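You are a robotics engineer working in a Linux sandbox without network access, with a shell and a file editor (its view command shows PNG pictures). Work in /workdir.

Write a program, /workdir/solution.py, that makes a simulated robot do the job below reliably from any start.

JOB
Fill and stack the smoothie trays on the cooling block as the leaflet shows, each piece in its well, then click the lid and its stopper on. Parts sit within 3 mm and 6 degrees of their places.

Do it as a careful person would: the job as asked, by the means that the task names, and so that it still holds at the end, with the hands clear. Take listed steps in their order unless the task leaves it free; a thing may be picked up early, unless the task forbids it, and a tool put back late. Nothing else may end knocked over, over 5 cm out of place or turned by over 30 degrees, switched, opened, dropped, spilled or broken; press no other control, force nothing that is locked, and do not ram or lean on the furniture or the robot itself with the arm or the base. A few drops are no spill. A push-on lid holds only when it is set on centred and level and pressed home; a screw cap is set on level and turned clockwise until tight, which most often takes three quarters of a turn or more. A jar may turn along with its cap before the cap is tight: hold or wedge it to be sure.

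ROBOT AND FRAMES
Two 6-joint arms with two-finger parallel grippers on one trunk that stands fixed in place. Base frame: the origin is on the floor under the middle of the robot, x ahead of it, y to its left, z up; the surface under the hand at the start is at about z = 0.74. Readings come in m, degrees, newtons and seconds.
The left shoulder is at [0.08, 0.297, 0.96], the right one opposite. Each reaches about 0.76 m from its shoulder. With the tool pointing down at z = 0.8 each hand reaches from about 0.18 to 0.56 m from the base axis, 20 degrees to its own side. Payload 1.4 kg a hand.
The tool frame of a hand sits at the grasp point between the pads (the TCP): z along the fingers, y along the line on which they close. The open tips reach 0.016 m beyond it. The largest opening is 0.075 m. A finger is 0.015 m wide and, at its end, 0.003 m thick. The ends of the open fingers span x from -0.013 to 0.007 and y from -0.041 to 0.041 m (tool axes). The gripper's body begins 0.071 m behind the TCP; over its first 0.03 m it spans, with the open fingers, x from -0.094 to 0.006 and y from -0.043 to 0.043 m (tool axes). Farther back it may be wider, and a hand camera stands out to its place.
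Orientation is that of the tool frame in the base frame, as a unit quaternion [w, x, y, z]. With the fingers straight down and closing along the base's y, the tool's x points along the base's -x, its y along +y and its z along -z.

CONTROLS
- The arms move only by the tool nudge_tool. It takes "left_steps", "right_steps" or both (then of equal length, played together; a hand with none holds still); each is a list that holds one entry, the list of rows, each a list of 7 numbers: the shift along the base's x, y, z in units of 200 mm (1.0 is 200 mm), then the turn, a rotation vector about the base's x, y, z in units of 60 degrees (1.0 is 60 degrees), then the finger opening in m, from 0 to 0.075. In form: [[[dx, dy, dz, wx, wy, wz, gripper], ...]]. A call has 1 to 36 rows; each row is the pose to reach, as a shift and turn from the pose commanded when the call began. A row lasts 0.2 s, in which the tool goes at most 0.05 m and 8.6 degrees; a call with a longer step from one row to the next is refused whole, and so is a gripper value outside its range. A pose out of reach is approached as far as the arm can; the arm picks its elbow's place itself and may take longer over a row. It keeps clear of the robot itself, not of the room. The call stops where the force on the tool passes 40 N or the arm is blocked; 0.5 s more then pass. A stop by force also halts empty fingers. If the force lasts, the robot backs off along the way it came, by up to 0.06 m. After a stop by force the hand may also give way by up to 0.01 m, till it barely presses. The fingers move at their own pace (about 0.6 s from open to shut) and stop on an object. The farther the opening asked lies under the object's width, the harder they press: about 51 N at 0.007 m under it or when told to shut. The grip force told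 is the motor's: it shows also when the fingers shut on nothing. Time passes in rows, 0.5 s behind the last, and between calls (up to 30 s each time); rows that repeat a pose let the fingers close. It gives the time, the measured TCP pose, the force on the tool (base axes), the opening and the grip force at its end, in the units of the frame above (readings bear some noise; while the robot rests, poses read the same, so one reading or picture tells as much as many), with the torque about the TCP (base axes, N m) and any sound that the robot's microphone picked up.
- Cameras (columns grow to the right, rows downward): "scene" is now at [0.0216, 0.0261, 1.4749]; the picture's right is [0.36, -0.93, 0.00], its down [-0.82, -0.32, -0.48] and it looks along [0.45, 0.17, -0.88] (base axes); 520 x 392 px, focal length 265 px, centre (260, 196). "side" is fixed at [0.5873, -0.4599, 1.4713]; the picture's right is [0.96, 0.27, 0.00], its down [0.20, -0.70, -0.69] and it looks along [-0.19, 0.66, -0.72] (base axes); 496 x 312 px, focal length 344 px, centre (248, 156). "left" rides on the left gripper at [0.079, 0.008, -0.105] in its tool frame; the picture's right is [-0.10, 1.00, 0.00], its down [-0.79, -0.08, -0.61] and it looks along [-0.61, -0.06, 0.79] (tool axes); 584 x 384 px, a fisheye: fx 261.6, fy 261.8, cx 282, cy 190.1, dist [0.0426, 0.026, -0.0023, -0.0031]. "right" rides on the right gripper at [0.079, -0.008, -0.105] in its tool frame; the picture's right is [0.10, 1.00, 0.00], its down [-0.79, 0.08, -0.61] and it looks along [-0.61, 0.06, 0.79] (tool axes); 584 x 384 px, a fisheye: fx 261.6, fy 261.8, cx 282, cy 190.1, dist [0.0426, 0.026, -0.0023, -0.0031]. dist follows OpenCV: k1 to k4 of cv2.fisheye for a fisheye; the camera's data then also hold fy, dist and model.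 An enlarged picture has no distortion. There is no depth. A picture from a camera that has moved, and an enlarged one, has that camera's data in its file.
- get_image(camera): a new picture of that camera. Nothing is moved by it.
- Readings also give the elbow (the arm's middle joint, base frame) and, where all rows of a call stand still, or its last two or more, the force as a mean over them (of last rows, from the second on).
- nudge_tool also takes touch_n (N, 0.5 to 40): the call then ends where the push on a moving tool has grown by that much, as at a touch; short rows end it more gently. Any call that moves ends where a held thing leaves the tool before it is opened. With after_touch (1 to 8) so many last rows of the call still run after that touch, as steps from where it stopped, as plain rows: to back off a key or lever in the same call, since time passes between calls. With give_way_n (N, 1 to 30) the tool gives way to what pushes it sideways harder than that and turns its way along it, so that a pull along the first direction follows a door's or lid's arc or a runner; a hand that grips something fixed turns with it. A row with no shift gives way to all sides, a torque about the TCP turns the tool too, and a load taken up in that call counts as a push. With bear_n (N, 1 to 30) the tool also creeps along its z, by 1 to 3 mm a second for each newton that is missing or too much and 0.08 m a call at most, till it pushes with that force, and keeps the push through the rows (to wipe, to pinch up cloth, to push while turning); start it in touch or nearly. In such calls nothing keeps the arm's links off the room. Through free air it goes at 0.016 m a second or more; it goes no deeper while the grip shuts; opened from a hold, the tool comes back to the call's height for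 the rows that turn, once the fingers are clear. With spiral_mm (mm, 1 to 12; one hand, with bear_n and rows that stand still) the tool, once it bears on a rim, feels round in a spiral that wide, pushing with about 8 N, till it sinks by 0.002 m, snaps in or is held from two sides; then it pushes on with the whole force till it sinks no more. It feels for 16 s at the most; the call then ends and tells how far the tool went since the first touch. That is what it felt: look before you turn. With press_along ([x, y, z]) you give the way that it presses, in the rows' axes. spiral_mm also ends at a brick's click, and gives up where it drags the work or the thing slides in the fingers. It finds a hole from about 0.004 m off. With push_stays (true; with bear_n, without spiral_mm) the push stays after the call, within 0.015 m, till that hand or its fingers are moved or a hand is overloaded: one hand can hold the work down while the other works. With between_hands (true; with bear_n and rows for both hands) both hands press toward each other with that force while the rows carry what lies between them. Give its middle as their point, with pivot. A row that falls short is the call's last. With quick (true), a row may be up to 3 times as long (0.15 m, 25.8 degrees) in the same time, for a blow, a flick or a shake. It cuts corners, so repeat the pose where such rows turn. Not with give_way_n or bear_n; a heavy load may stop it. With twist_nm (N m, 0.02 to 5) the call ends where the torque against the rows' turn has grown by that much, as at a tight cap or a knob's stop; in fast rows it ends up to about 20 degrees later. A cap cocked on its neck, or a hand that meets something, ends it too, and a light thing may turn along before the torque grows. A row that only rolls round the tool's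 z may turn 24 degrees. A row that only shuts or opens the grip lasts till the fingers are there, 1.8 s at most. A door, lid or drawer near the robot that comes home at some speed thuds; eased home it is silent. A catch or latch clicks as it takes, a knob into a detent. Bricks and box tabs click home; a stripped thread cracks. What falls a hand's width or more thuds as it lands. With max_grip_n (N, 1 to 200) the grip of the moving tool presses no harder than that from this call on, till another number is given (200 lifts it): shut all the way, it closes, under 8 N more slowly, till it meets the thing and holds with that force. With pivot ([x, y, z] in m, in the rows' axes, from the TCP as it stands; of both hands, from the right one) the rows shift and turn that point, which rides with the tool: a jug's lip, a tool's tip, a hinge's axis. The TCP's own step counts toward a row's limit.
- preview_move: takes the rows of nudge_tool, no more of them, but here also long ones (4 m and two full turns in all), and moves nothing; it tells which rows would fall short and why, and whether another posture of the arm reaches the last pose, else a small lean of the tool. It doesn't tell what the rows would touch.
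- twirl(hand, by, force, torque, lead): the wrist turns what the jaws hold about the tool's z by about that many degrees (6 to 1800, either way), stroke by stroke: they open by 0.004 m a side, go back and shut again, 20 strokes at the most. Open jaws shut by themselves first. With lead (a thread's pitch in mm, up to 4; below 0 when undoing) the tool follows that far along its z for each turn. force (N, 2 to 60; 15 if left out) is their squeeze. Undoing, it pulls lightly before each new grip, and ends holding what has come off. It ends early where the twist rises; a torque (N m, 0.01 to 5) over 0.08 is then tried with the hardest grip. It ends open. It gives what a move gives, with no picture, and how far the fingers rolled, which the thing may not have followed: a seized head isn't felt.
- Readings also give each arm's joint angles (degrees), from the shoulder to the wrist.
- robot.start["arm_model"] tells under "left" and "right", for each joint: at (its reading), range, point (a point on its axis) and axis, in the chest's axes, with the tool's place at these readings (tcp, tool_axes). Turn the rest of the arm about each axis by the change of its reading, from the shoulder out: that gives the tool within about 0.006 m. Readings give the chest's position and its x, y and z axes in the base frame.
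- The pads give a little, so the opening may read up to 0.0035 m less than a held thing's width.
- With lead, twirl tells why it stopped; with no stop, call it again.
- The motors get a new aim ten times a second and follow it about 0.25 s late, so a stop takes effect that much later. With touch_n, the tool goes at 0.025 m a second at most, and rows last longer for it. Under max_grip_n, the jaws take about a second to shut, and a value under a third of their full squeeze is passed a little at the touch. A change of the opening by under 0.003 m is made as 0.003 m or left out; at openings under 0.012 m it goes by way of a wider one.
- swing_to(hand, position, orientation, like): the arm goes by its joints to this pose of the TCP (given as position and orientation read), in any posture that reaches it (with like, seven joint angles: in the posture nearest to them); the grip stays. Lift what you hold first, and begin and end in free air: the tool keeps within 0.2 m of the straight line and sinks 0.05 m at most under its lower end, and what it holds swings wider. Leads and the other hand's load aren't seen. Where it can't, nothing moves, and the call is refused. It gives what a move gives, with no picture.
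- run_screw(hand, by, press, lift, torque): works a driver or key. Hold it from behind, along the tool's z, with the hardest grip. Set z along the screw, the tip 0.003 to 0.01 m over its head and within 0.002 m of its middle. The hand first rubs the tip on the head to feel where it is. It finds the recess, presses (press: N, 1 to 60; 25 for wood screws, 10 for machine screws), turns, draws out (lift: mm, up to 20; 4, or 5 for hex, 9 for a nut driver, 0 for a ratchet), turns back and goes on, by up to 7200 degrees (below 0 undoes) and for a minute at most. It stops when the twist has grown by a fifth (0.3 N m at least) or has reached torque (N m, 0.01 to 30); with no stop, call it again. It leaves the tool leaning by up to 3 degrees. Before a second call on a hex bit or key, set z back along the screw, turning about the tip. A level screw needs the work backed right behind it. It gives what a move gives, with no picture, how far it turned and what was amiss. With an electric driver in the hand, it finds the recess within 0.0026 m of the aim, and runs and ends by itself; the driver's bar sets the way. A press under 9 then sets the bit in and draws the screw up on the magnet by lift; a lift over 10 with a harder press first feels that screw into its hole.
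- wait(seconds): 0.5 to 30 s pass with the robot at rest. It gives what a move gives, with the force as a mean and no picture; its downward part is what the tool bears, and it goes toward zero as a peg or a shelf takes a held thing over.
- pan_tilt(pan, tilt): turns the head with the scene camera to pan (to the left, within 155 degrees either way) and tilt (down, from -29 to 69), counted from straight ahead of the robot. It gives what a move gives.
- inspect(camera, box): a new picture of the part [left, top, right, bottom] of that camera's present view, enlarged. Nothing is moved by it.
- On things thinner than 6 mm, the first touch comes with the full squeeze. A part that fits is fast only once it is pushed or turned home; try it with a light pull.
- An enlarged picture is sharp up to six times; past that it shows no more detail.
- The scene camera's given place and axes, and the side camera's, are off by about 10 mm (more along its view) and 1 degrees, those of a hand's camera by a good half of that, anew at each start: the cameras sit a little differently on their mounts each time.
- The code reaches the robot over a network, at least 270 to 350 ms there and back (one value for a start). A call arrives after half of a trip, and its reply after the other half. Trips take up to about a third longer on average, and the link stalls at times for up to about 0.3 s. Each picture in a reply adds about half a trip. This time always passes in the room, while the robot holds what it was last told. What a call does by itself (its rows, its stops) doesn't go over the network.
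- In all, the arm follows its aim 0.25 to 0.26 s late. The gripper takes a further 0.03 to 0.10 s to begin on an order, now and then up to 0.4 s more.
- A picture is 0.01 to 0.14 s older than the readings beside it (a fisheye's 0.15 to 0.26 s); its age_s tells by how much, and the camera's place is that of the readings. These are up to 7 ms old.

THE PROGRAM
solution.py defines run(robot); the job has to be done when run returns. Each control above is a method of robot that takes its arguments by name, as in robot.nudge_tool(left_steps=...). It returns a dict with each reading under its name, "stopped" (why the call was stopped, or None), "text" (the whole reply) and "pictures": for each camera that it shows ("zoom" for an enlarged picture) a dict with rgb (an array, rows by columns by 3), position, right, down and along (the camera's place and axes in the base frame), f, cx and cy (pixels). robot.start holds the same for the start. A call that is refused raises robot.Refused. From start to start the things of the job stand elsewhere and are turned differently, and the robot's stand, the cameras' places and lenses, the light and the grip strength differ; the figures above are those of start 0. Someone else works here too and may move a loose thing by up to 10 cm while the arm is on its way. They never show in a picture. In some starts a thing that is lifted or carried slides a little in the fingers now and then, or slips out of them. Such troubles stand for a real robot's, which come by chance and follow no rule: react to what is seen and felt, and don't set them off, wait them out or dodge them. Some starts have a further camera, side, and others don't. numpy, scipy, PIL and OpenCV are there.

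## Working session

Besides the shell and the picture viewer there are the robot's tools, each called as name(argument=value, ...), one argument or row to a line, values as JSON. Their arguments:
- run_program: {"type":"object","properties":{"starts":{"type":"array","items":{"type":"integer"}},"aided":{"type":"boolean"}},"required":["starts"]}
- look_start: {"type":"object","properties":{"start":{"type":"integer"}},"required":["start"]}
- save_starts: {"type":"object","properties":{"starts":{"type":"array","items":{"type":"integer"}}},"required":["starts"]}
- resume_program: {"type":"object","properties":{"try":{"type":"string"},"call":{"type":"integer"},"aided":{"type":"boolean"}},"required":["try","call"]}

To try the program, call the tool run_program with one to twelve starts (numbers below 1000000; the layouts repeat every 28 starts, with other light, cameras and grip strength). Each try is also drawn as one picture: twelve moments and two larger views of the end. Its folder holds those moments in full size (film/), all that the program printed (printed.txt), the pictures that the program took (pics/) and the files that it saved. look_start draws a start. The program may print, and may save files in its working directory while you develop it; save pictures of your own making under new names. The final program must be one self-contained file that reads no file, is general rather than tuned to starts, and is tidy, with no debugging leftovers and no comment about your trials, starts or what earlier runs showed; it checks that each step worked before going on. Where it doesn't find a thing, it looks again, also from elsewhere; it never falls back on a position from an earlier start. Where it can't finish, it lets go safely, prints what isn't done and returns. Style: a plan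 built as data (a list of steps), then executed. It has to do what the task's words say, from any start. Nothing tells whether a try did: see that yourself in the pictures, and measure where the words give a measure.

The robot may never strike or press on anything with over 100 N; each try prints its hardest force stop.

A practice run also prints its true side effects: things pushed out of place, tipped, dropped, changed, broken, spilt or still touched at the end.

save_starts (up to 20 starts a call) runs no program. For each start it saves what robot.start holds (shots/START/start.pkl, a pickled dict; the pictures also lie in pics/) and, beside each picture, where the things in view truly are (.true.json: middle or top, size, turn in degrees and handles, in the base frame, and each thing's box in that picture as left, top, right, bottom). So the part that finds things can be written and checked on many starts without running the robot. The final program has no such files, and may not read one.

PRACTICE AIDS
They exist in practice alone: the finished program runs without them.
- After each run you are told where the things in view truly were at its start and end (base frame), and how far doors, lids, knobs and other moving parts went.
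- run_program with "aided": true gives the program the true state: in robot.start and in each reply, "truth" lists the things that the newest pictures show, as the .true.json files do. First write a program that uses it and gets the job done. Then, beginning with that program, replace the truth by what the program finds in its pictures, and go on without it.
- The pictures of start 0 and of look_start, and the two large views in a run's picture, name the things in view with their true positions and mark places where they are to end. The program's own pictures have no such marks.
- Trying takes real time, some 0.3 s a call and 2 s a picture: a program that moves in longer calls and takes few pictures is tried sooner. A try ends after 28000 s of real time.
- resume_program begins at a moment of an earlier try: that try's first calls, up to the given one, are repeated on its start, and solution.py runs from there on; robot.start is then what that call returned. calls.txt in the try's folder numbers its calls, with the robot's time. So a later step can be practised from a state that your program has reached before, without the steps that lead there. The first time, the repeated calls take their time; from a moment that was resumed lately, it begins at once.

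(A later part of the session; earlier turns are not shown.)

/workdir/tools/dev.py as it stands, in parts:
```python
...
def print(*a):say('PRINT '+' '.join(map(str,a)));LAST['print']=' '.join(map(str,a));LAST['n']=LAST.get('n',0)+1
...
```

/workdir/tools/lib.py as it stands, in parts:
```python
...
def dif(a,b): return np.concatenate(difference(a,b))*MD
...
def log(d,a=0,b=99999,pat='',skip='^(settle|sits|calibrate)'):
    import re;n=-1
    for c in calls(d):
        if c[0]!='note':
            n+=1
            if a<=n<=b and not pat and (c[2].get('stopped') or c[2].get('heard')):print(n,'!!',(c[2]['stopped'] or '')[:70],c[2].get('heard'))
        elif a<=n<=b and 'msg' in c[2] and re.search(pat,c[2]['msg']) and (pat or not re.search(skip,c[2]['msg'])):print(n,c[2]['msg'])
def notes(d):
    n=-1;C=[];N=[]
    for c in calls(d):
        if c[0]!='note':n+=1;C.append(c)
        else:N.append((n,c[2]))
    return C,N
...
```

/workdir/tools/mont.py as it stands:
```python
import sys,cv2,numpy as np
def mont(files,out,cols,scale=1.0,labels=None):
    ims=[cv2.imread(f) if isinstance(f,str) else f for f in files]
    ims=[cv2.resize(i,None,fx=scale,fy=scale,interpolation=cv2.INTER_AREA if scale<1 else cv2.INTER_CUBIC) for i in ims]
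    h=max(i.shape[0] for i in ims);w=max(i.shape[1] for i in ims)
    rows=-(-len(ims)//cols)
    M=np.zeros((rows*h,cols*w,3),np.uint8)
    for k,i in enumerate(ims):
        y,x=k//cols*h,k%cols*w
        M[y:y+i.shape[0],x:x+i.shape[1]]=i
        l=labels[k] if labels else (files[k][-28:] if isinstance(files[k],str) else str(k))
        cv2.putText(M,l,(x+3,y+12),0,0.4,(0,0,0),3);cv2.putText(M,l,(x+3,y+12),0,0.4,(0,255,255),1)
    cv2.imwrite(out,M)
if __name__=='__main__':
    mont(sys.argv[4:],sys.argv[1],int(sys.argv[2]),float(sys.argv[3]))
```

```bash
cd /workdir && cat tools/x12.py tools/x3.py tools/ed.py tools/t19.py tools/dev.py tools/rec.py tools/grade.py
```

```text
# practice harness: let go of a carried thing at a random row, to exercise the recovery
_H={'rows':None}
_nudge=Arm.nudge
def _nudge2(s,shifts,spins,**o):
    w=_H.get('w')
    if _H['rows'] is None or not w.held or w.held.arm is not s:return _nudge(s,shifts,spins,**o)
    k=_H['rows']
    if k>=len(shifts):_H['rows']-=len(shifts);return _nudge(s,shifts,spins,**o)
    _H['rows']=None;op=s.opening
    if k:
        r=_nudge(s,shifts[:k],spins[:k],**o)
        if r['stopped']:return r
    say(f'PRINT DROP {w.held.thing.kind} at {_p(s.tool@inv(w.held.hold))}')
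    s.opening=min(s.gap+.008,.075);_nudge(s,np.zeros((4,3)),np.zeros((4,3)))
    s.opening=op;r=dict(_nudge(s,np.zeros((6,3)),np.zeros((6,3))));r['stopped']='harness';return r
Arm.nudge=_nudge2
_shut0=Arm.shut
def _shut2(s,force,width):
    _shut0(s,force,width);kind=_H['kind'];R=_H['rng']
    first=kind not in _H.setdefault('had',set());_H['had'].add(kind);_H['rows']=int(R.integers(*((10,30) if kind=='lid' else (6,45)))) if first and R.random()<{'stopper':.5,'lid':1}.get(kind,.35) else None
Arm.shut=_shut2
def _pk(w,g,seat):_H.update(w=w,kind=g.thing.kind,rows=None);_H.setdefault('rng',np.random.default_rng(int(w.robot.start['pictures']['scene']['rgb'].sum())))
_wrap(Worker,'pick',before=_pk)

def experiment(robot):
    w=Worker(robot);left=carry_out(w,[s for s in make_plan() if s.action!='fill']);w.leave();print('left',len(left))

def experiment(robot):
    w=Worker(robot);left=carry_out(w,[s for s in make_plan() if s.action!='fill']);w.leave();print('left',len(left))
def sub(f,*pairs):
    f='/workdir/'+(f if '/' in f else 'src/'+f);s=open(f).read()
    for a,b in zip(pairs[::2],pairs[1::2]):
        assert a in s,(f,a);s=s.replace(a,b)
    open(f,'w').write(s)
def put(f,name,text,after=None):
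    """replace (or insert after `after`) a def/class by name; text='' deletes"""
    import re
    f='/workdir/'+(f if '/' in f else 'src/'+f);L=open(f).read().split('\n')
    def span(name):
        I=[i for i,l in enumerate(L) if re.match(r' *(def|class) '+name+r'[(:]',l)];assert len(I)==1,(name,I);i=I[0];ind=len(L[i])-len(L[i].lstrip());j=i+1
        while j<len(L) and (not L[j].strip() or len(L[j])-len(L[j].lstrip())>ind):j+=1
        while not L[j-1].strip():j-=1
        return i,j,ind
    i,j,ind=span(after or name);new=text.strip('\n').split('\n') if text else []
    if after:L[j:j]=['']*(1 if ind else 2)+new
    else:L[i-(0 if text else 1 if ind else 2):j]=new
    open(f,'w').write('\n'.join(L))
from lib import *
from types import SimpleNamespace as NS
def world(st):
    room=object.__new__(Room);room.__dict__.update({k:v for k,v in st['room'].items() if k!='table_edge'});room.phantoms=[];room.relays=st['room'].get('relays',st['room'].get('half_righted',[]));room.things=[Thing(*t) for t in st['things']];arms=[]
    for side,v in zip(ARM_BASES,st['arms']):c=Calibration(ARM_BASES[side],v[2]);c.values=v[0];arms.append(NS(side=side,calibration=c))
    return room,arms
if __name__=='__main__':
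 for d in sys.argv[1:]:
  C,N=notes(d)
  for n,k in N:
    if 'state' in k:st=k['state']
    if k.get('msg','').startswith('===') :s0=st
    if k.get('who')=='resting':last=k
    if (k.get('msg','').startswith('approach') or 'within reach' in k.get('msg','')) and 'tray' not in k['msg'].split(' at ')[0].split(':')[-1] and tilt_of(last['pose'])>TOPPLED:
        room,arms=world(s0);th=min(room.all(last['kind']),key=lambda t:norm(t.place-last['pose'][:3,3]));th.pose=room.top_up(last['pose']);out=''
        for it in range(4):
            g=min((best_grasp(a,Terrain(room,th),th,None,[]) for a in arms),key=lambda g:g.cost);room.things.remove(th)
            P,c=relay_poses(g,room);c=c+pose_costs(g.arm,Terrain(room),P@g.hold,g.opening);p=P[c.argmin()]
            out+=f' {np.arccos(th.pose[2,2])/DEG:.0f} [{g.arm.side[0]} w{g.width*1e3:.0f} c{g.cost:.0f} l{tilt_of(g.pose)/DEG:.0f} -> ({p[0,3]:.2f},{p[1,3]:.2f}) c{c.min():.0f} l{tilt_of(p@g.hold)/DEG:.0f}]';th.pose=p;room.things.append(th)
            if tilt_of(p)<45*DEG:break
        print(d[9:],n,th.kind,out,round(tilt_of(p)/DEG))
def at(d,n):
    C,N=notes(d);return (C,N,*world([k['state'] for m,k in N if 'state' in k and m<=n][-1]))
def lastpic(C,n,cam):return max(i for i in range(n+1) if C[i][0]=='inspect' and C[i][1]['camera']==cam)
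def why(room,arms,th,top=6):
    import lib
    T=Terrain(room,th);taken,held,w,c=holds(th,0,0);P=th.pose@taken
    for a in arms:
        J=a.calibration.joints(P);m=joint_margin(J);ok=np.where(m>-3*DEG)[0];R=[]
        for i in ok:
            cr=T.crowding(P[i:i+1],hand_points(w[i]+GRIPS[th.kind].opening))[0]
            rd=transform(a.calibration.base@forward(J[i]),np.vstack([PALM,HAND_CAMERA]));op=(rd[:,::2]-[PLATE_EDGE,PLATE_TOP]).max(-1).min()
            R.append((cr+25*((.024-op).clip(0)/.016)**2+c[i]+10*(m[i]<0),cr,op*1e3,w[i]*1e3,c[i],tilt_of(P[i])/DEG,*J[i]/DEG))
        print(a.side,len(ok));print(np.array(sorted(R)[:top]).round(0))
def track(d,a,b,zmin=.8):
    C,N=notes(d);prev={}
    for n in range(a,min(b,len(C))):
        out=[]
        for i,t in enumerate(C[n][2].get('truth') or []):
            key=(i,t['name']);v=(*np.round(np.array(t['centre'])*1e3).astype(int).tolist(),int(t['yaw']),int(t['tilt']))
            if t['centre'][2]>zmin and prev.get(key)!=v and (key in prev or t['size'][0]>.1):out.append(f"{t['name'].split()[0][:4]}{i}{v}".replace(' ',''))
            prev[key]=v
        if out:print(n,*out)
def grips(d,a,b):
    C,N=notes(d);out=[]
    for n in range(a,b+1):
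        c=C[n]
        if c[0]=='nudge_tool':h='left' if 'left_steps' in c[1] else 'right';o=f"{c[1][h+'_steps'][0][-1][-1]*1e3:.1f}"
        elif c[0]=='swing_to':h=c[1]['hand'];o='SW'
        else:continue
        out.append(f"{n}:{o}>{c[2][h+'_finger_gap']*1e3:.1f}/{c[2][h+'_finger_force']}"+('!' if c[2]['stopped'] else ''))
    print(d[9:],*out)
def lastshut(d,n):
    C,N=notes(d);return max(m for m,k in N if m<=n and k.get('msg','').startswith('shut'))
def gseq(d,a=0,b=9999,k=150):
    C,N=notes(d);out=[];t=0;prev=None
    for n,c in enumerate(C):
        if c[0]=='nudge_tool' and a<=n<=b:
            h='left' if 'left_steps' in c[1] else 'right';r=c[1][h+'_steps'][0];key=(h,r[-1][-1],c[2][h+'_finger_gap'])
            if key!=prev or 'max_grip_n' in c[1] or c[2]['stopped']:out.append(f"{'['+str(c[1]['max_grip_n'])+']' if 'max_grip_n' in c[1] else ''}{r[-1][-1]*1e3:.1f}>{c[2][h+'_finger_gap']*1e3:.1f}"+(f"/{c[2][h+'_finger_force']}" if c[2][h+'_finger_force']>.25 else '')+'!'*bool(c[2]['stopped']))
            prev=key
    print(d,len(out),*out[:k])
def stackmoves(d,a,b):
    C,N=notes(d);prev=None
    for n in range(a,b+1):
        T=C[n][2].get('truth') or [];M=[k['msg'][:24] for m,k in N if m==n and 'msg' in k and not k['msg'].startswith('settle')]
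        S={t['name'][0]:(*np.round(np.array(t['centre'])*1e3).astype(int).tolist(),int(t['tilt'])) for t in T if t['size'][0]>.15 and t['name'][0] in 'cp'}
        P=np.array([t['centre'] for t in T if t['size'][0]<.05])
        if prev and len(P)==len(prev[1]):
            mv=norm(P-prev[1],axis=1)*1e3;ds={k:tuple(np.subtract(v,prev[0][k]).tolist()) for k,v in S.items() if k in prev[0] and v!=prev[0][k]}
            if mv.max()>1.5 or ds or M:print(n,*M,C[n][2].get('heard') or '',str(ds).replace(' ',''),f'pieces {mv.mean():.1f}/{mv.max():.1f}')
        if T:prev=S,P

# ---- development tracing (never part of the final file)
import sys as _sys
_MD=np.r_[[1e3]*3,[1/DEG]*3]
def _f(v,k=1):return '['+' '.join(f'{x:.{k}f}' for x in np.ravel(v))+']'
def _d(a,b):return _f(np.concatenate(difference(a,b))*_MD)
def _p(p):return f'{_f(p[:3,3]*1e3)} yaw {yaw_of(p)/DEG:.0f} tilt {np.arccos(np.clip(p[2,2],-1,1))/DEG:.1f}'
def say(msg,**k):Rec.me.note('log',msg=msg,cpu=time.process_time(),**k)
def _wrap(cls,name,after=None,before=None):
    f=getattr(cls,name)
    def g(s,*a,**k):
        b=before(s,*a,**k) if before else None
        r=f(s,*a,**k)
        if after:after(s,r,b,*a,**k)
        return r
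    setattr(cls,name,g)
_fit=fit;LAST={}
def fit(views,shape,start,*a,**k):
    r=_fit(views,shape,start,*a,**k);who=_sys._getframe(1).f_code.co_name;LAST[who]=(r,start)
    if who in('sight','check_hold','watch_hold','nest','calibrate','sight_hole'):say(f'{who} {shape.colour} sup {r.support:.2f} d {_d(r.pose,start)}',who=who,view=(views[0].pose,views[0].cast),start=start,pose=r.pose,colour=shape.colour,sup=r.support)
    return r
_rp=resting_pose
def resting_pose(views,thing,floors,*a,**k):
    r=_rp(views,thing,floors,*a,**k);say(f'resting {thing.kind} sup {r.support:.2f} {_p(r.pose)} floors {_f(floors,3)}',who='resting',views=[(v.pose,v.cast,v.n) for v in views],start=thing.pose.copy(),pose=r.pose,kind=thing.kind,floors=floors,sup=r.support);return r
_wrap(Camera,'enlarge',lambda s,r,b,*a:setattr(r,'n',Rec.me.n))
def state(w):
    r=w.room;g=w.held
    return dict(arms=[(a.calibration.values,a.calibration.covariance,a.calibration.mount,a.camera.cast,a.aim,a.links,a.opening) for a in w.arms],room={k:v for k,v in r.__dict__.items() if k in('stacked','board','table_edge','misalignment','head','relays')},cast=r.camera.cast,things=[(t.kind,t.pose,t.support) for t in r.things],clicked=w.clicked,step=w.step and tuple(w.step),held=g and (g.arm.side,g.thing.kind,g.thing.pose,g.pose,g.hold,g.width,g.onward))
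def _survey(w,r,b):say('survey '+'/'.join(k[0] for k in w.room.stacked)+' '+' '.join(f'{k[:3]}{len(w.room.all(k))}' for k in BODIES if w.room.all(k)),state=state(w),who='survey',stack_view=w.room.stack_view.n)
_wrap(Worker,'survey',_survey)
_wrap(Worker,'attempt',before=lambda w,plan,todo:say(f'=== {describe(todo[0])}',state=state(w),step=tuple(todo[0])))
def _g(g):return f'{g.arm.side} {g.thing.kind} at {_p(g.thing.pose)} cost {g.cost:.1f} w {g.width} lean {tilt_of(g.pose)/DEG:.0f} on {g.onward and round(g.onward,1)}'
_wrap(Worker,'choose',lambda w,g,b,*a:say('choose '+_g(g)))
_wrap(Worker,'approach',lambda w,g,b,*a:say('approach '+_g(g)))
_wrap(Worker,'carry',lambda w,r,b,*a:say(f'carried to {_p(r)} lean {tilt_of(r@w.held.hold)/DEG:.0f}',state=state(w),goal=r))
_wrap(Worker,'lower',lambda w,r,b,goal,h,*a,**k:say(f'lowered h {h*1e3:.1f} miss {r*1e3:.1f} off {_d(w.held.arm.tool@inv(w.held.hold),goal)}',state=state(w),goal=goal))
_wrap(Arm,'settle',lambda s,r,b,t,p,tol,*a,**k:say(f'settle {Rec.me.n-b} calls miss {r*1e3:.1f}/{tol*1e3:.1f} off {_d(s.tool@frame(p),t@frame(p))}',who='settle',calls=Rec.me.n-b,miss=r,tol=tol),lambda *a,**k:Rec.me.n)
_wrap(Arm,'shut',lambda s,r,b,*a:say(f'shut gap {s.gap*1e3:.1f} force {s.grip_force}'))
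_n=nested
def nested(t,b):r=_n(t,b);say(f'nested {r} {t.kind} d {_d(t.pose,b.pose@frame(RISE[t.kind]*Z))}');return r
_wrap(Arm,'press',lambda s,r,b,*a:say(f'press {s.clicked} calls {Rec.me.n-b}'),lambda *a:Rec.me.n)
def _sits(s,r,b,kind,seat,*a):
    f=LAST.pop('fits',None)
    if f:say(f'sits {kind} {r} sup {f[0].support:.2f} d {_d(f[0].pose,seat)}',who='sits',kind=kind,seat=seat,pose=f[0].pose,sup=f[0].support,ok=r,quiet=1)
_wrap(Room,'sits',_sits)
_print=print
def print(*a):say('PRINT '+' '.join(map(str,a)));LAST['print']=' '.join(map(str,a));LAST['n']=LAST.get('n',0)+1
def restore(robot,d,call):
    """Rebuild a Worker from the last state note at or before a call of an earlier try."""
    f=open(f'/workdir/runs/{d}/calls.pkl','rb');n=-1;first=None
    while n<=call:
        try:c=pickle.load(f)
        except EOFError:break
        first=first or c[2]
        if c[0]!='note':n+=1
        elif 'state' in c[2]:note=c[2]
    st=note['state'];robot.start=dict(robot.start,pictures={k:{**p,'rgb':cv2.imdecode(p['rgb'],1)} for k,p in first['pictures'].items()})
    w=Worker(robot);w.ready=True;w.step=st.get('step') and Step(*st['step']);w.clicked=st['clicked'];w.room.__dict__.update(st['room']);w.room.camera.cast=st['cast'];w.room.things=[Thing(*t) for t in st['things']]
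    for a,v in zip(w.arms,st['arms']):a.calibration.values,a.calibration.covariance,a.calibration.mount,a.camera.cast,a.aim,a.links,a.opening=v;a.anchored=True
    if st['held']:side,kind,tp,*rest=st['held'];w.held=Grasp(0,w.arms[side=='right'],Thing(kind,tp),*rest)
    return w,note
_run=run
def run(robot):
    robot=Rec(robot)
    try:(globals().get('experiment') or _run)(robot)
    except Exception:print(traceback.format_exc()[-900:])
    _print('cpu',round(time.process_time()),'prints',LAST.get('n'),LAST.get('print','')[:70])
_wrap(Arm,'push',lambda s,r,b,j,p,F:say(f'push {_f(F)} moved {_d(s.tool@frame(p),b@frame(p))}'),lambda s,*a:s.tool)

import pickle,time,traceback
def _pack(r):
    r=dict(r);r['pictures']={k:{**p,'rgb':cv2.imencode('.png',p['rgb'])[1]} for k,p in r.get('pictures',{}).items()};return r
class Rec:
    def __init__(s,robot):s.r=robot;s.start=robot.start;s.Refused=robot.Refused;s.f=open('calls.pkl','wb');s.n=0;pickle.dump(('start',{},_pack(robot.start)),s.f);Rec.me=s
    def note(s,tag,**k):pickle.dump(('note',tag,k),s.f);s.f.flush()
    def __getattr__(s,n):
        def f(**k):
            r=getattr(s.r,n)(**k);s.n+=1;pickle.dump((n,k,_pack(r)),s.f);s.f.flush();return r
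        return f
from lib import *
import re,os
def grade(d,verbose=True):
    C,N=notes(d);M=[(n,k['msg']) for n,k in N if 'msg' in k];seen={};fl={}
    for c in C:
        T=c[2].get('truth') or []
        for t in T:
            if t['size'][0]>.15 or 'stopper' in t['name']:fl[t['name'].split()[0] if 'lid' not in t['name'] else 'lid']=t
        for tr in TRAYS:
            t=[t for t in T if t['name'].startswith(tr.split()[0])]
            if not t:continue
            P=level(t[0]['centre'],t[0]['yaw']*DEG)
            for wl,kind in FILLINGS[tr].items():
                for p in T:
                    l=transform(inv(P),p['centre'])-[*WELLS[wl],-.001 if kind=='banana' else -.003]
                    if kind in p['name'] and norm(l)<.012:seen[tr,wl]=(norm(l)*1e3,abs((p['yaw']-t[0]['yaw']+90)%180-90)*(kind not in ROUND),min(p['tilt'],180-p['tilt']))
    S=np.array(list(seen.values())).reshape(-1,3);last=[c[2] for c in C if 'time_s' in c[2]][-1]
    ch=['cooling','yellow','green','pink','lid','vent'];rel=' '.join(''.join(f'{v:+.0f}' for v in (np.subtract(fl[b]['centre'],fl[a]['centre'])*1e3-[0,0,z])) for a,b,z in zip(ch,ch[1:],(28,31,31,25,16)) if a in fl and b in fl)
    V={}
    for n,k in N:
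        if k.get('who')=='sits':V[tuple((k['seat'][:3,3]/.02).round())]=dif(k['pose'],k['seat'])*[1,1,1,0,0,k['kind'] not in ROUND]
    V=np.array(list(V.values())).reshape(-1,6)
    print(f"{d} calls {len(C)} t {last['time_s']:.0f} snaps {sum('snap' in str(c[2].get('heard')) for c in C)} thuds {[n for n,c in enumerate(C) if 'thud' in str(c[2].get('heard'))]}"+(f" | true {len(S)} off {np.median(S[:,0]):.1f}/{S[:,0].max():.1f} yaw {S[:,1].max():.0f} tilt {S[:,2].max():.0f} | {rel}" if len(S) else '')+(f" | seen {norm(V[:,:3],axis=1).max():.1f}mm {abs(V[:,5]).max():.1f}deg" if len(V) else ''))
    P=[(n,m[6:]) for n,m in M if m.startswith('PRINT')];D={}
    for n,m in P:
        m=re.sub(r'the (left|right) arm did not get there: (stopped in row \d+ )?|; the commanded pose.*|the | tray| in the| yaw.*|\.\d\b','',m)
        if 'harness' in m or 'All steps' in m:continue
        m=m[:80] if 'Traceback' not in m and 'File' not in m else m[-400:]
        D.setdefault(m,[]).append(n)
    if verbose:
        for m,v in D.items():print('   ',v[0],m,f'x{len(v)}..{v[-1]}' if len(v)>1 else '')
if __name__=='__main__':
    for r in sys.argv[1:]:
        for d in sorted(glob.glob(f'runs/{r}*'),key=lambda s:int(s.split('start')[1])):os.system(f'rm -rf {d}/pics');grade(d[5:])
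```

```bash
cd /workdir && cat tools/lib.py | head -80; tools/r tools/grade.py 055 2>&1 | cut -c1-200
```

```text
import glob,pickle,sys,time,json
for _f in sorted(glob.glob('/workdir/src/[a-z]_*.py')): exec(compile(open(_f).read(),_f,'exec'))
from mont import mont
np.set_printoptions(precision=2,suppress=True,linewidth=190)
CAST=np.array([-.055,.04])
def draw(view,shape,pose,im=None,col=(255,255,255)):
    if im is None: im=view.rgb[...,::-1].clip(0,255).astype(np.uint8).copy()
    P,N=samples(view,shape,pose)
    for u in view.project(P):cv2.circle(im,tuple(np.round(u).astype(int)),0,col,-1)
    return im
def crop(im,uv,r,size=240):
    M=np.array([[1,0,r-uv[0]],[0,1,r-uv[1]]],float)*size/(2*r);return cv2.warpAffine(im,M,(size,size))
def toolT(r,h):
    q=r[h+'_orientation'];return frame(r[h+'_position'],Rotation.from_quat([*q[1:],q[0]]).as_matrix())
def survey_logs():
    for f in sorted(glob.glob('/workdir/runs/007_*/log.pkl')):
        log=pickle.load(open(f,'rb'));Zs=[]
        for n,kw,r,c in log:
            if 'left_position' in r:last=r
            if n=='get_image':tr=r['truth']
            if n=='inspect':Zs.append((kw['camera'],r['pictures']['zoom'],r.get('aim'),last))
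        yield f.split('start')[-1][:-8],log[0][2],tr,Zs
def edge_pixels(v,sh,pose,reach=.001):
    P,N=outline_samples(v,sh.solids,pose,.001) if not sh.edges else edge_samples(v,sh.edges,pose);u=v.project(P);ok=v.shows(u);u,N=u[ok],N[ok];sc=v.scale(pose[:3,3])
    o,w=edge_candidates(v,sh,u,N,reach*sc,np.clip(.0008*sc,1.5,3.5));w=w*np.exp(-.5*(o/(reach*sc))**2);i=w.argmax(1);k=np.arange(len(i));ok=w[k,i]>.4
    return (u+N*o[k,i][:,None])[ok]
def sdist(v,solids,pose,u):
    ds=[]
    for so in solids:
        px=v.project(transform(pose,so));h=px[cv2.convexHull(px.astype(np.float32),returnPoints=False)[:,0]];n=unit((np.roll(h,-1,0)-h)[:,::-1]*[1,-1])
        ds.append((u@n.T-(h*n).sum(1)).max(1))
    return np.min(ds,0)/v.scale(pose[:3,3])
MD=np.r_[[1e3]*3,[1/DEG]*3]
def dif(a,b): return np.concatenate(difference(a,b))*MD
COLS=[(255,0,0),(0,160,0),(0,0,255),(0,0,0),(200,0,200),(0,160,255),(160,160,0)]
def plot(series,xr,yr,dx,dy,size=(420,280)):
    im=np.full((size[1],size[0],3),255,np.uint8);f=lambda x,y:(int((x-xr[0])/(xr[1]-xr[0])*size[0]),int((yr[1]-y)/(yr[1]-yr[0])*size[1]))
    for x in np.arange(np.ceil(xr[0]/dx),xr[1]/dx)*dx:cv2.line(im,f(x,yr[0]),f(x,yr[1]),(220 if x else 120,)*3)
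    for y in np.arange(np.ceil(yr[0]/dy),yr[1]/dy)*dy:cv2.line(im,f(xr[0],y),f(xr[1],y),(220 if y else 120,)*3)
    for k,(xs,ys) in enumerate(series):
        for x,y in zip(xs,ys):cv2.circle(im,f(x,y),2,COLS[k%7],-1)
    return cv2.rectangle(im,(0,0),(size[0]-1,size[1]-1),0)
def bundle(solids,d,colour,items,fr,sd=3,its=4):
    """items: list of (view,pose); each view gets its own pose within fr. d in mm."""
    d=np.array(d,float);d0=d.copy();poses=[p for v,p in items]
    for it in range(its):
        sh=Shape(colour,.02,solids(d));F=[fit([v],sh,p,fr,.004) for v,p in items];poses=[f.pose for f in F];U=[edge_pixels(v,sh,p,.001) for (v,_),p in zip(items,poses)]
        for _ in range(3):
            H=np.eye(len(d))/sd**2;g=(d-d0)/sd**2;RR=[];back=[]
            for (v,p0),p,u in zip(items,poses,U):
                r,J=derivative(lambda x:sdist(v,solids(d+x[6:]*1e3),moved(p,x[:3],x[3:6]),u)/.0002,np.zeros(6+len(d)),2e-5);J[:,6:]/=1e3;w=.3/(1+r*r)
                A=J.T@(J*w[:,None]);b=J.T@(w*r);A[:6,:6]+=np.diag(fr**-2);b[:6]+=dif(p,p0)/MD/fr**2;Ai=inv(A[:6,:6]);K=A[6:,:6]@Ai
                H=H+A[6:,6:]-K@A[:6,6:];g=g+b[6:]-K@b[:6];RR.append(r);back.append((Ai@b[:6],K.T))
            st=-np.linalg.solve(H,g);d=d+st;poses=[moved(p,*(-a-K@st).reshape(2,3)) for p,(a,K) in zip(poses,back)]
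    E=np.array([dif(p,p0) for p,(v,p0) in zip(poses,items)]);print(colour,len(items),d,'res',(np.median(abs(np.concatenate(RR)))*.2).round(3),'sup',np.percentile([f.support for f in F],[10,50]),'shift',E.mean(0)[:3],E.std(0)[:3]);return d,poses
def calls(d):
    f=open((d if d[0]=='/' else '/workdir/runs/'+d)+'/calls.pkl','rb');L=[]
    while 1:
        try:L.append(pickle.load(f))
        except Exception:return L
def unpack(r):
    r=dict(r);r['pictures']={k:{**p,'rgb':cv2.imdecode(p['rgb'],1)} for k,p in r.get('pictures',{}).items()};return r
class Replay:
    def __init__(s,L):s.L=[c for c in L if c[0]!='note'];s.start=unpack(s.L[0][2]);s.i=0
    def __getattr__(s,n):
        def f(**k):
            s.i+=1
            while s.L[s.i][0]!=n or s.L[s.i][1].get('camera')!=k.get('camera'):s.i+=1
            return unpack(s.L[s.i][2])
        return f
def qof(r,h):
    a=r[h+'_joint angles'];m=1 if h=='left' else -1;return np.array([-m*a[0],a[1],a[3],a[4],m*(a[5]-90),-m*a[6]])
def show(d,a=0,b=9999):
    n=-1
    for c in calls(d):
        if c[0]=='note':
            if a<=n<=b and 'msg' in c[2]:print('   #',c[2]['msg'])
            continue
        n+=1
        if not a<=n<=b:continue
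055_start439 calls 361 t 475 snaps 0 thuds []
    84 DROP yellow at [502 306 843] 
    157 DROP green at [428 227 852] 
    249 lid on pink: (left hand): held thing left tool 
    260 lid on pink: no lid is within reach x17..354
    360 left 2 
055_start461 calls 715 t 1482 snaps 0 thuds []
    205 DROP lid at [659 -73 781] 
    714 left 2 
055_start462 calls 383 t 743 snaps 2 thuds []
    82 DROP yellow at [528 189 830] 
    233 DROP lid at [588 -43 778] 
    382 left 0 
055_start463 calls 341 t 645 snaps 2 thuds []
    107 green on yellow: green does not look as it did 
    209 DROP lid at [534 -135 765] 
    291 DROP stopper at [315 -62 765] 
    340 left 0 
055_start464 calls 366 t 723 snaps 2 thuds []
    184 DROP lid at [443 -34 897] 
    253 lid on pink: lid did not click x2..280
    329 DROP stopper at [350 85 885] 
    365 left 0 
055_start465 calls 511 t 1050 snaps 2 thuds []
    78 DROP yellow at [431 140 818] 
    89 yellow on block: yellow is not hand as it should be 
    114 yellow on block: fingers did not get round yellow 
    260 DROP lid at [492 -63 767] 
    313 lid on pink: lid did not click x4..415
    463 DROP stopper at [456 -50 771] 
    510 left 0 
055_start466 calls 601 t 1191 snaps 2 thuds []
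    73 DROP yellow at [628 511 797] 
    83 yellow on block: yellow is not hand as it should be 
    85 yellow on block: (left hand): held thing left tool 
    422 DROP pink at [399 141 894] 
    448 DROP lid at [537 -93 765] 
    522 DROP stopper at [513 -152 787] 
    600 left 0 
055_start467 calls 610 t 929 snaps 0 thuds []
    178 DROP pink at [427 222 898] 
    488 DROP lid at [430 210 903] 
    501 lid on pink: no lid is within reach x17..604
    609 left 2 
055_start468 calls 387 t 798 snaps 2 thuds []
    153 DROP pink at [423 401 875] 
    217 DROP lid at [481 -37 773] 
    291 DROP stopper at [451 -42 756] 
    314 stopper on lid: stopper is no longer where it was 
    386 left 0 
055_start469 calls 835 t 1649 snaps 0 thuds []
    80 DROP yellow at [527 572 801] 
    305 green on yellow: no green is within reach 
    786 green on yellow: green does not look as it did 
    834 left 4 
```

```bash
cd /workdir && sed -n 80,140p tools/lib.py; tools/r <<'E'
from t19 import *
log('055_start469',150,330,'survey|nested|===|PRINT|choose')
E
```

```text
        if not a<=n<=b:continue
        if c[0]=='nudge_tool':
            h='left' if 'left_steps' in c[1] else 'right';r=c[2];rows=np.array(c[1][h+'_steps'][0]);f=lambda v,k=1:' '.join(f'{x:.{k}f}' for x in v)
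            print(n,h[0],len(rows),'d',f(rows[-1,:3]*200),'| p',f(np.array(r[h+'_position'])*1e3),'| q',f(qof(r,h)),'| F',f(r[h+'_contact_force'],0),'| g',round(r[h+'_finger_gap']*1e3,1),r[h+'_finger_force'],r['stopped'] or '',r.get('sound',''))
        else:print(n,c[0],c[1].get('camera',''))
def pics(d,ns,cols=4,scale=.7,out='v/a.png'):
    L=[c for c in calls(d) if c[0]!='note'];ns=[n for n in ns if n<len(L) and L[n][2]['pictures']]
    mont([list(unpack(L[n][2])['pictures'].values())[0]['rgb'][...,::-1] for n in ns],out,cols,scale,[str(n) for n in ns])
def lags(d,h='left',a=0,b=9999):
    B=frame(ARM_BASES[h]);out=[];C=np.eye(4)
    for n,c in enumerate([c for c in calls(d) if c[0]!='note']):
        if c[0]=='swing_to' and c[1]['hand']==h:o=c[1]['orientation'];C=frame(c[1]['position'],Rotation.from_quat([*o[1:],o[0]]).as_matrix());row=np.zeros(6);k=0
        elif c[0]=='nudge_tool' and h+'_steps' in c[1]:row=np.array(c[1][h+'_steps'][0][-1]);C=moved(C,row[:3]*.2,row[3:6]*60*DEG);k=len(c[1][h+'_steps'][0])
        else:continue
        if a<=n<=b:out.append((n,k,row[:3]*200,inverse(inv(B)@C)/DEG-qof(c[2],h),dif(C,toolT(c[2],h)),c[2]))
    return out
def log(d,a=0,b=99999,pat='',skip='^(settle|sits|calibrate)'):
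    import re;n=-1
    for c in calls(d):
        if c[0]!='note':
            n+=1
            if a<=n<=b and not pat and (c[2].get('stopped') or c[2].get('heard')):print(n,'!!',(c[2]['stopped'] or '')[:70],c[2].get('heard'))
        elif a<=n<=b and 'msg' in c[2] and re.search(pat,c[2]['msg']) and (pat or not re.search(skip,c[2]['msg'])):print(n,c[2]['msg'])
def notes(d):
    n=-1;C=[];N=[]
    for c in calls(d):
        if c[0]!='note':n+=1;C.append(c)
        else:N.append((n,c[2]))
    return C,N
def viewof(C,n,pose,cast):return View(unpack(C[n][2])['pictures']['zoom'],pose,cast)
SH={s.colour:s for k,s in SHAPES.items() if k!='stopper'}
def fitpic(C,n,k,size=None):
    v=viewof(C,n,*k['view']);sh=SHAPES[k['kind']] if 'kind' in k else SH[k['colour']];im=draw(v,sh,k['pose'],draw(v,sh,k['start'],col=(255,0,0)));return im
def fitpics(sel,cols=4,scale=.6):
    ims=[];lab=[]
    for d,ns in sel.items():
        C,N=notes(d)
        for n,k in N:
            if n in ns and 'view' in k:ims.append(fitpic(C,n,k));lab.append(f"{d[9:]}:{n} {k['sup']:.2f}")
    mont(ims,'v/a.png',cols,scale,lab)
def moves(d,thr=.004):
    """truth changes of things that are far from both TCPs or not held"""
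    C,N=notes(d);prev=None;out=[]
    for n,c in enumerate(C):
        r=c[2]
        if 'left_position' in r:last=r
        t=r.get('truth')
        if not t:continue
        if prev and len(prev)==len(t):
            for a,b in zip(prev,t):
                dd=norm(np.subtract(a['centre'],b['centre']))
                held=any(l[h+'_finger_force']>1.5 and norm(np.subtract(l[h+'_position'],x['centre']))<b['size'][0] for h in('left','right') for l,x in((last,b),))
                if a['name']==b['name'] and dd>thr and not held:out.append(f"{n} t={last['time_s']:.0f} {b['name']} {a['centre']}->{b['centre']} tilt {b['tilt']}")
        prev=t
    return out
def head(d,k=75):
    f=open(f'runs/{d}/calls.pkl','rb');C=[];N=[]
    while len(C)<k:
        try:c=pickle.load(f)
        except EOFError:break
        (N.append((len(C)-1,c[2])) if c[0]=='note' else C.append(c))
168 nested False green tray d [2.2 0.9 -3.4 0.1 -0.2 180.0]
173 survey b/y ban6 apr3 dat4 nut6 sto1 yel1 gre1 pin1 lid1 hol1
173 === green tray on the yellow tray
173 choose left green tray at [454.1 190.2 828.8] yaw -88 tilt 0.2 cost 1.6 w 0.003 lean 8 on 0.7
211 nested False green tray d [6.5 5.0 -6.8 -1.9 1.5 179.3]
216 survey b/y ban6 apr3 dat4 nut6 sto1 yel1 gre1 pin1 lid1 hol1
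216 === green tray on the yellow tray
216 choose left green tray at [456.5 193.1 824.4] yaw -88 tilt 1.0 cost 2.4 w 0.003 lean 1 on 1.8
253 nested False green tray d [7.7 2.4 3.6 -4.7 0.2 179.5]
258 survey b/y ban6 apr3 dat4 nut8 sto1 yel1 gre1 pin1 lid1 hol1
258 === green tray on the yellow tray
258 choose left green tray at [457.7 190.3 834.7] yaw -88 tilt 2.3 cost 1.7 w 0.003 lean 2 on 0.6
294 nested False green tray d [17.4 -4.9 4.4 0.4 -0.2 -179.8]
299 survey b/y ban6 apr3 dat4 nut6 sto1 yel1 gre1 pin1 lid1 hol1
299 === green tray on the yellow tray
299 choose left green tray at [468.9 182.7 837.2] yaw -87 tilt 0.2 cost 7.2 w 0.003 lean 7 on 5.8
305 PRINT green tray on the yellow tray: no green tray is within reach
308 nested False green tray d [17.2 -7.1 3.2 1.2 -0.7 -179.8]
313 survey b/y ban6 apr3 dat4 nut6 sto1 yel1 gre1 pin1 lid1 hol1
313 === green tray on the yellow tray
313 choose left green tray at [468.9 182.7 837.2] yaw -87 tilt 0.2 cost 7.2 w 0.003 lean 7 on 5.8
```

```bash
cd /workdir && cp -r src src_055 && tools/r <<'E'
from t19 import *
import re,glob
for run in ('054','055'):
  for d in sorted(glob.glob(f'runs/{run}*')):
    C,N=notes(d[5:]);out=[]
    for n,k in N:
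        if k.get('who')=='nest':out.append(f"{k['sup']:.2f}"+str(dif(k['pose'],k['start'])[[0,1,5]].round(1).tolist()).replace(' ',''))
    print(d[9:],*out[:9])
E
```

```text
start438 0.67[-0.2,0.2,-0.0] 0.60[-0.1,0.1,0.1] 0.53[-0.1,-0.1,-0.1] 0.49[-0.2,0.1,0.0]
start439 0.72[-0.1,-0.1,0.0] 0.67[-0.0,0.1,-0.0] 0.53[0.0,-0.0,-0.0] 0.01[-0.1,-0.2,-0.0] 0.01[0.1,0.4,0.0] 0.01[0.4,-0.8,0.0] 0.01[-0.2,-0.1,0.0] 0.01[0.1,-0.2,-0.1] 0.01[-0.2,-0.4,0.1]
start440 0.44[-2.9,-2.7,-0.1] 0.65[-0.0,-0.0,-0.0] 0.56[0.0,-2.9,0.0] 0.60[-0.1,-0.1,0.0]
start441 0.52[-2.9,-0.1,0.0] 0.66[-0.1,-0.1,0.0] 0.61[-0.2,1.9,0.1] 0.64[1.5,1.9,0.1] 0.56[-0.0,-0.0,-0.0] 0.58[-0.1,0.0,-0.0]
start444 0.54[-0.0,-0.0,-0.0] 0.76[0.1,0.0,0.0] 0.50[-0.0,-0.0,0.0] 0.55[0.0,0.1,0.0]
start446 0.57[-0.1,-0.2,-0.0] 0.53[0.0,0.1,-0.1] 0.62[-0.0,-0.1,-0.1] 0.56[0.1,0.1,-0.1] 0.56[0.2,-0.1,-0.2] 0.69[-0.2,0.1,0.0]
start449 0.43[-0.1,-0.0,-0.0] 0.52[-0.1,-0.1,-0.0] 0.56[0.0,-0.2,-0.0] 0.57[-0.3,-0.2,-0.0]
start455 0.61[0.0,0.0,-0.0] 0.64[0.0,0.1,0.0] 0.53[0.0,0.0,-0.0] 0.42[-0.5,-0.0,0.7] 0.44[0.6,0.1,-0.1] 0.40[-0.3,2.5,-0.2] 0.44[0.2,0.6,-0.1] 0.49[-0.3,2.5,-0.2] 0.61[0.0,-0.0,0.0]
start439 0.56[-3.0,-0.1,0.0] 0.68[-0.1,0.1,0.0] 0.73[-0.6,1.1,-0.1] 0.55[0.0,0.1,-0.0]
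start461 0.40[0.2,-2.1,0.1] 0.64[-2.6,-0.3,-0.0] 0.49[-0.0,0.0,0.0]
start462 0.55[-2.9,0.9,-0.0] 0.45[-0.2,1.3,1.7] 0.48[-2.6,0.8,-0.0] 0.56[0.1,0.0,-0.0] 0.46[-0.0,-0.0,0.0]
start463 0.78[-2.8,0.2,0.0] 0.49[-0.0,0.1,0.1] 0.60[-0.0,0.3,0.0] 0.64[-0.0,0.1,0.0]
start464 0.52[-0.1,0.2,0.1] 0.64[0.0,0.2,0.0] 0.54[-0.0,0.1,0.1] 0.66[-0.0,-0.1,-0.0] 0.52[-0.0,0.3,0.1] 0.56[-0.0,0.2,0.1]
start465 0.51[-0.1,-0.2,-0.1] 0.59[-0.1,0.1,-0.0] 0.50[-0.1,0.0,0.1] 0.53[-0.0,-0.1,-0.1] 0.53[-0.0,-0.1,-0.0] 0.69[-1.0,0.7,-0.1] 0.65[-0.7,-0.1,-0.0] 0.65[-0.1,-0.2,-0.1] 0.55[0.5,-0.4,0.0]
start466 0.44[-1.9,-1.9,0.0] 0.44[0.0,0.0,0.1] 0.34[-3.1,-1.8,0.1] 0.34[-3.3,-0.3,0.2] 0.35[-2.8,-1.6,0.4] 0.44[-0.4,0.2,0.7] 0.42[-1.5,-0.3,0.1] 0.53[-0.1,0.1,0.0] 0.52[0.0,-0.1,0.0]
start467 0.34[-2.8,0.1,0.0] 0.69[0.1,-0.1,-0.1] 0.41[0.9,-0.1,0.0] 0.44[0.3,1.1,-1.0] 0.39[-0.2,1.4,-1.0] 0.47[2.6,3.0,0.1] 0.46[0.0,1.8,-0.7] 0.40[0.2,1.4,-1.1] 0.33[2.6,3.2,0.5]
start468 0.40[-0.2,0.2,-0.0] 0.68[-0.0,-0.1,-0.0] 0.57[0.1,-2.9,0.0] 0.64[-0.2,-0.1,0.0]
start469 0.46[0.2,-2.0,0.0] 0.64[0.1,-0.1,-0.0] 0.56[2.2,2.3,-0.1] 0.56[2.5,2.6,-0.1] 0.59[0.2,2.7,-0.1] 0.40[0.1,-0.1,0.0] 0.34[-0.0,0.2,0.1] 0.61[-0.2,2.7,0.1] 0.53[0.1,2.5,-0.0]
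```

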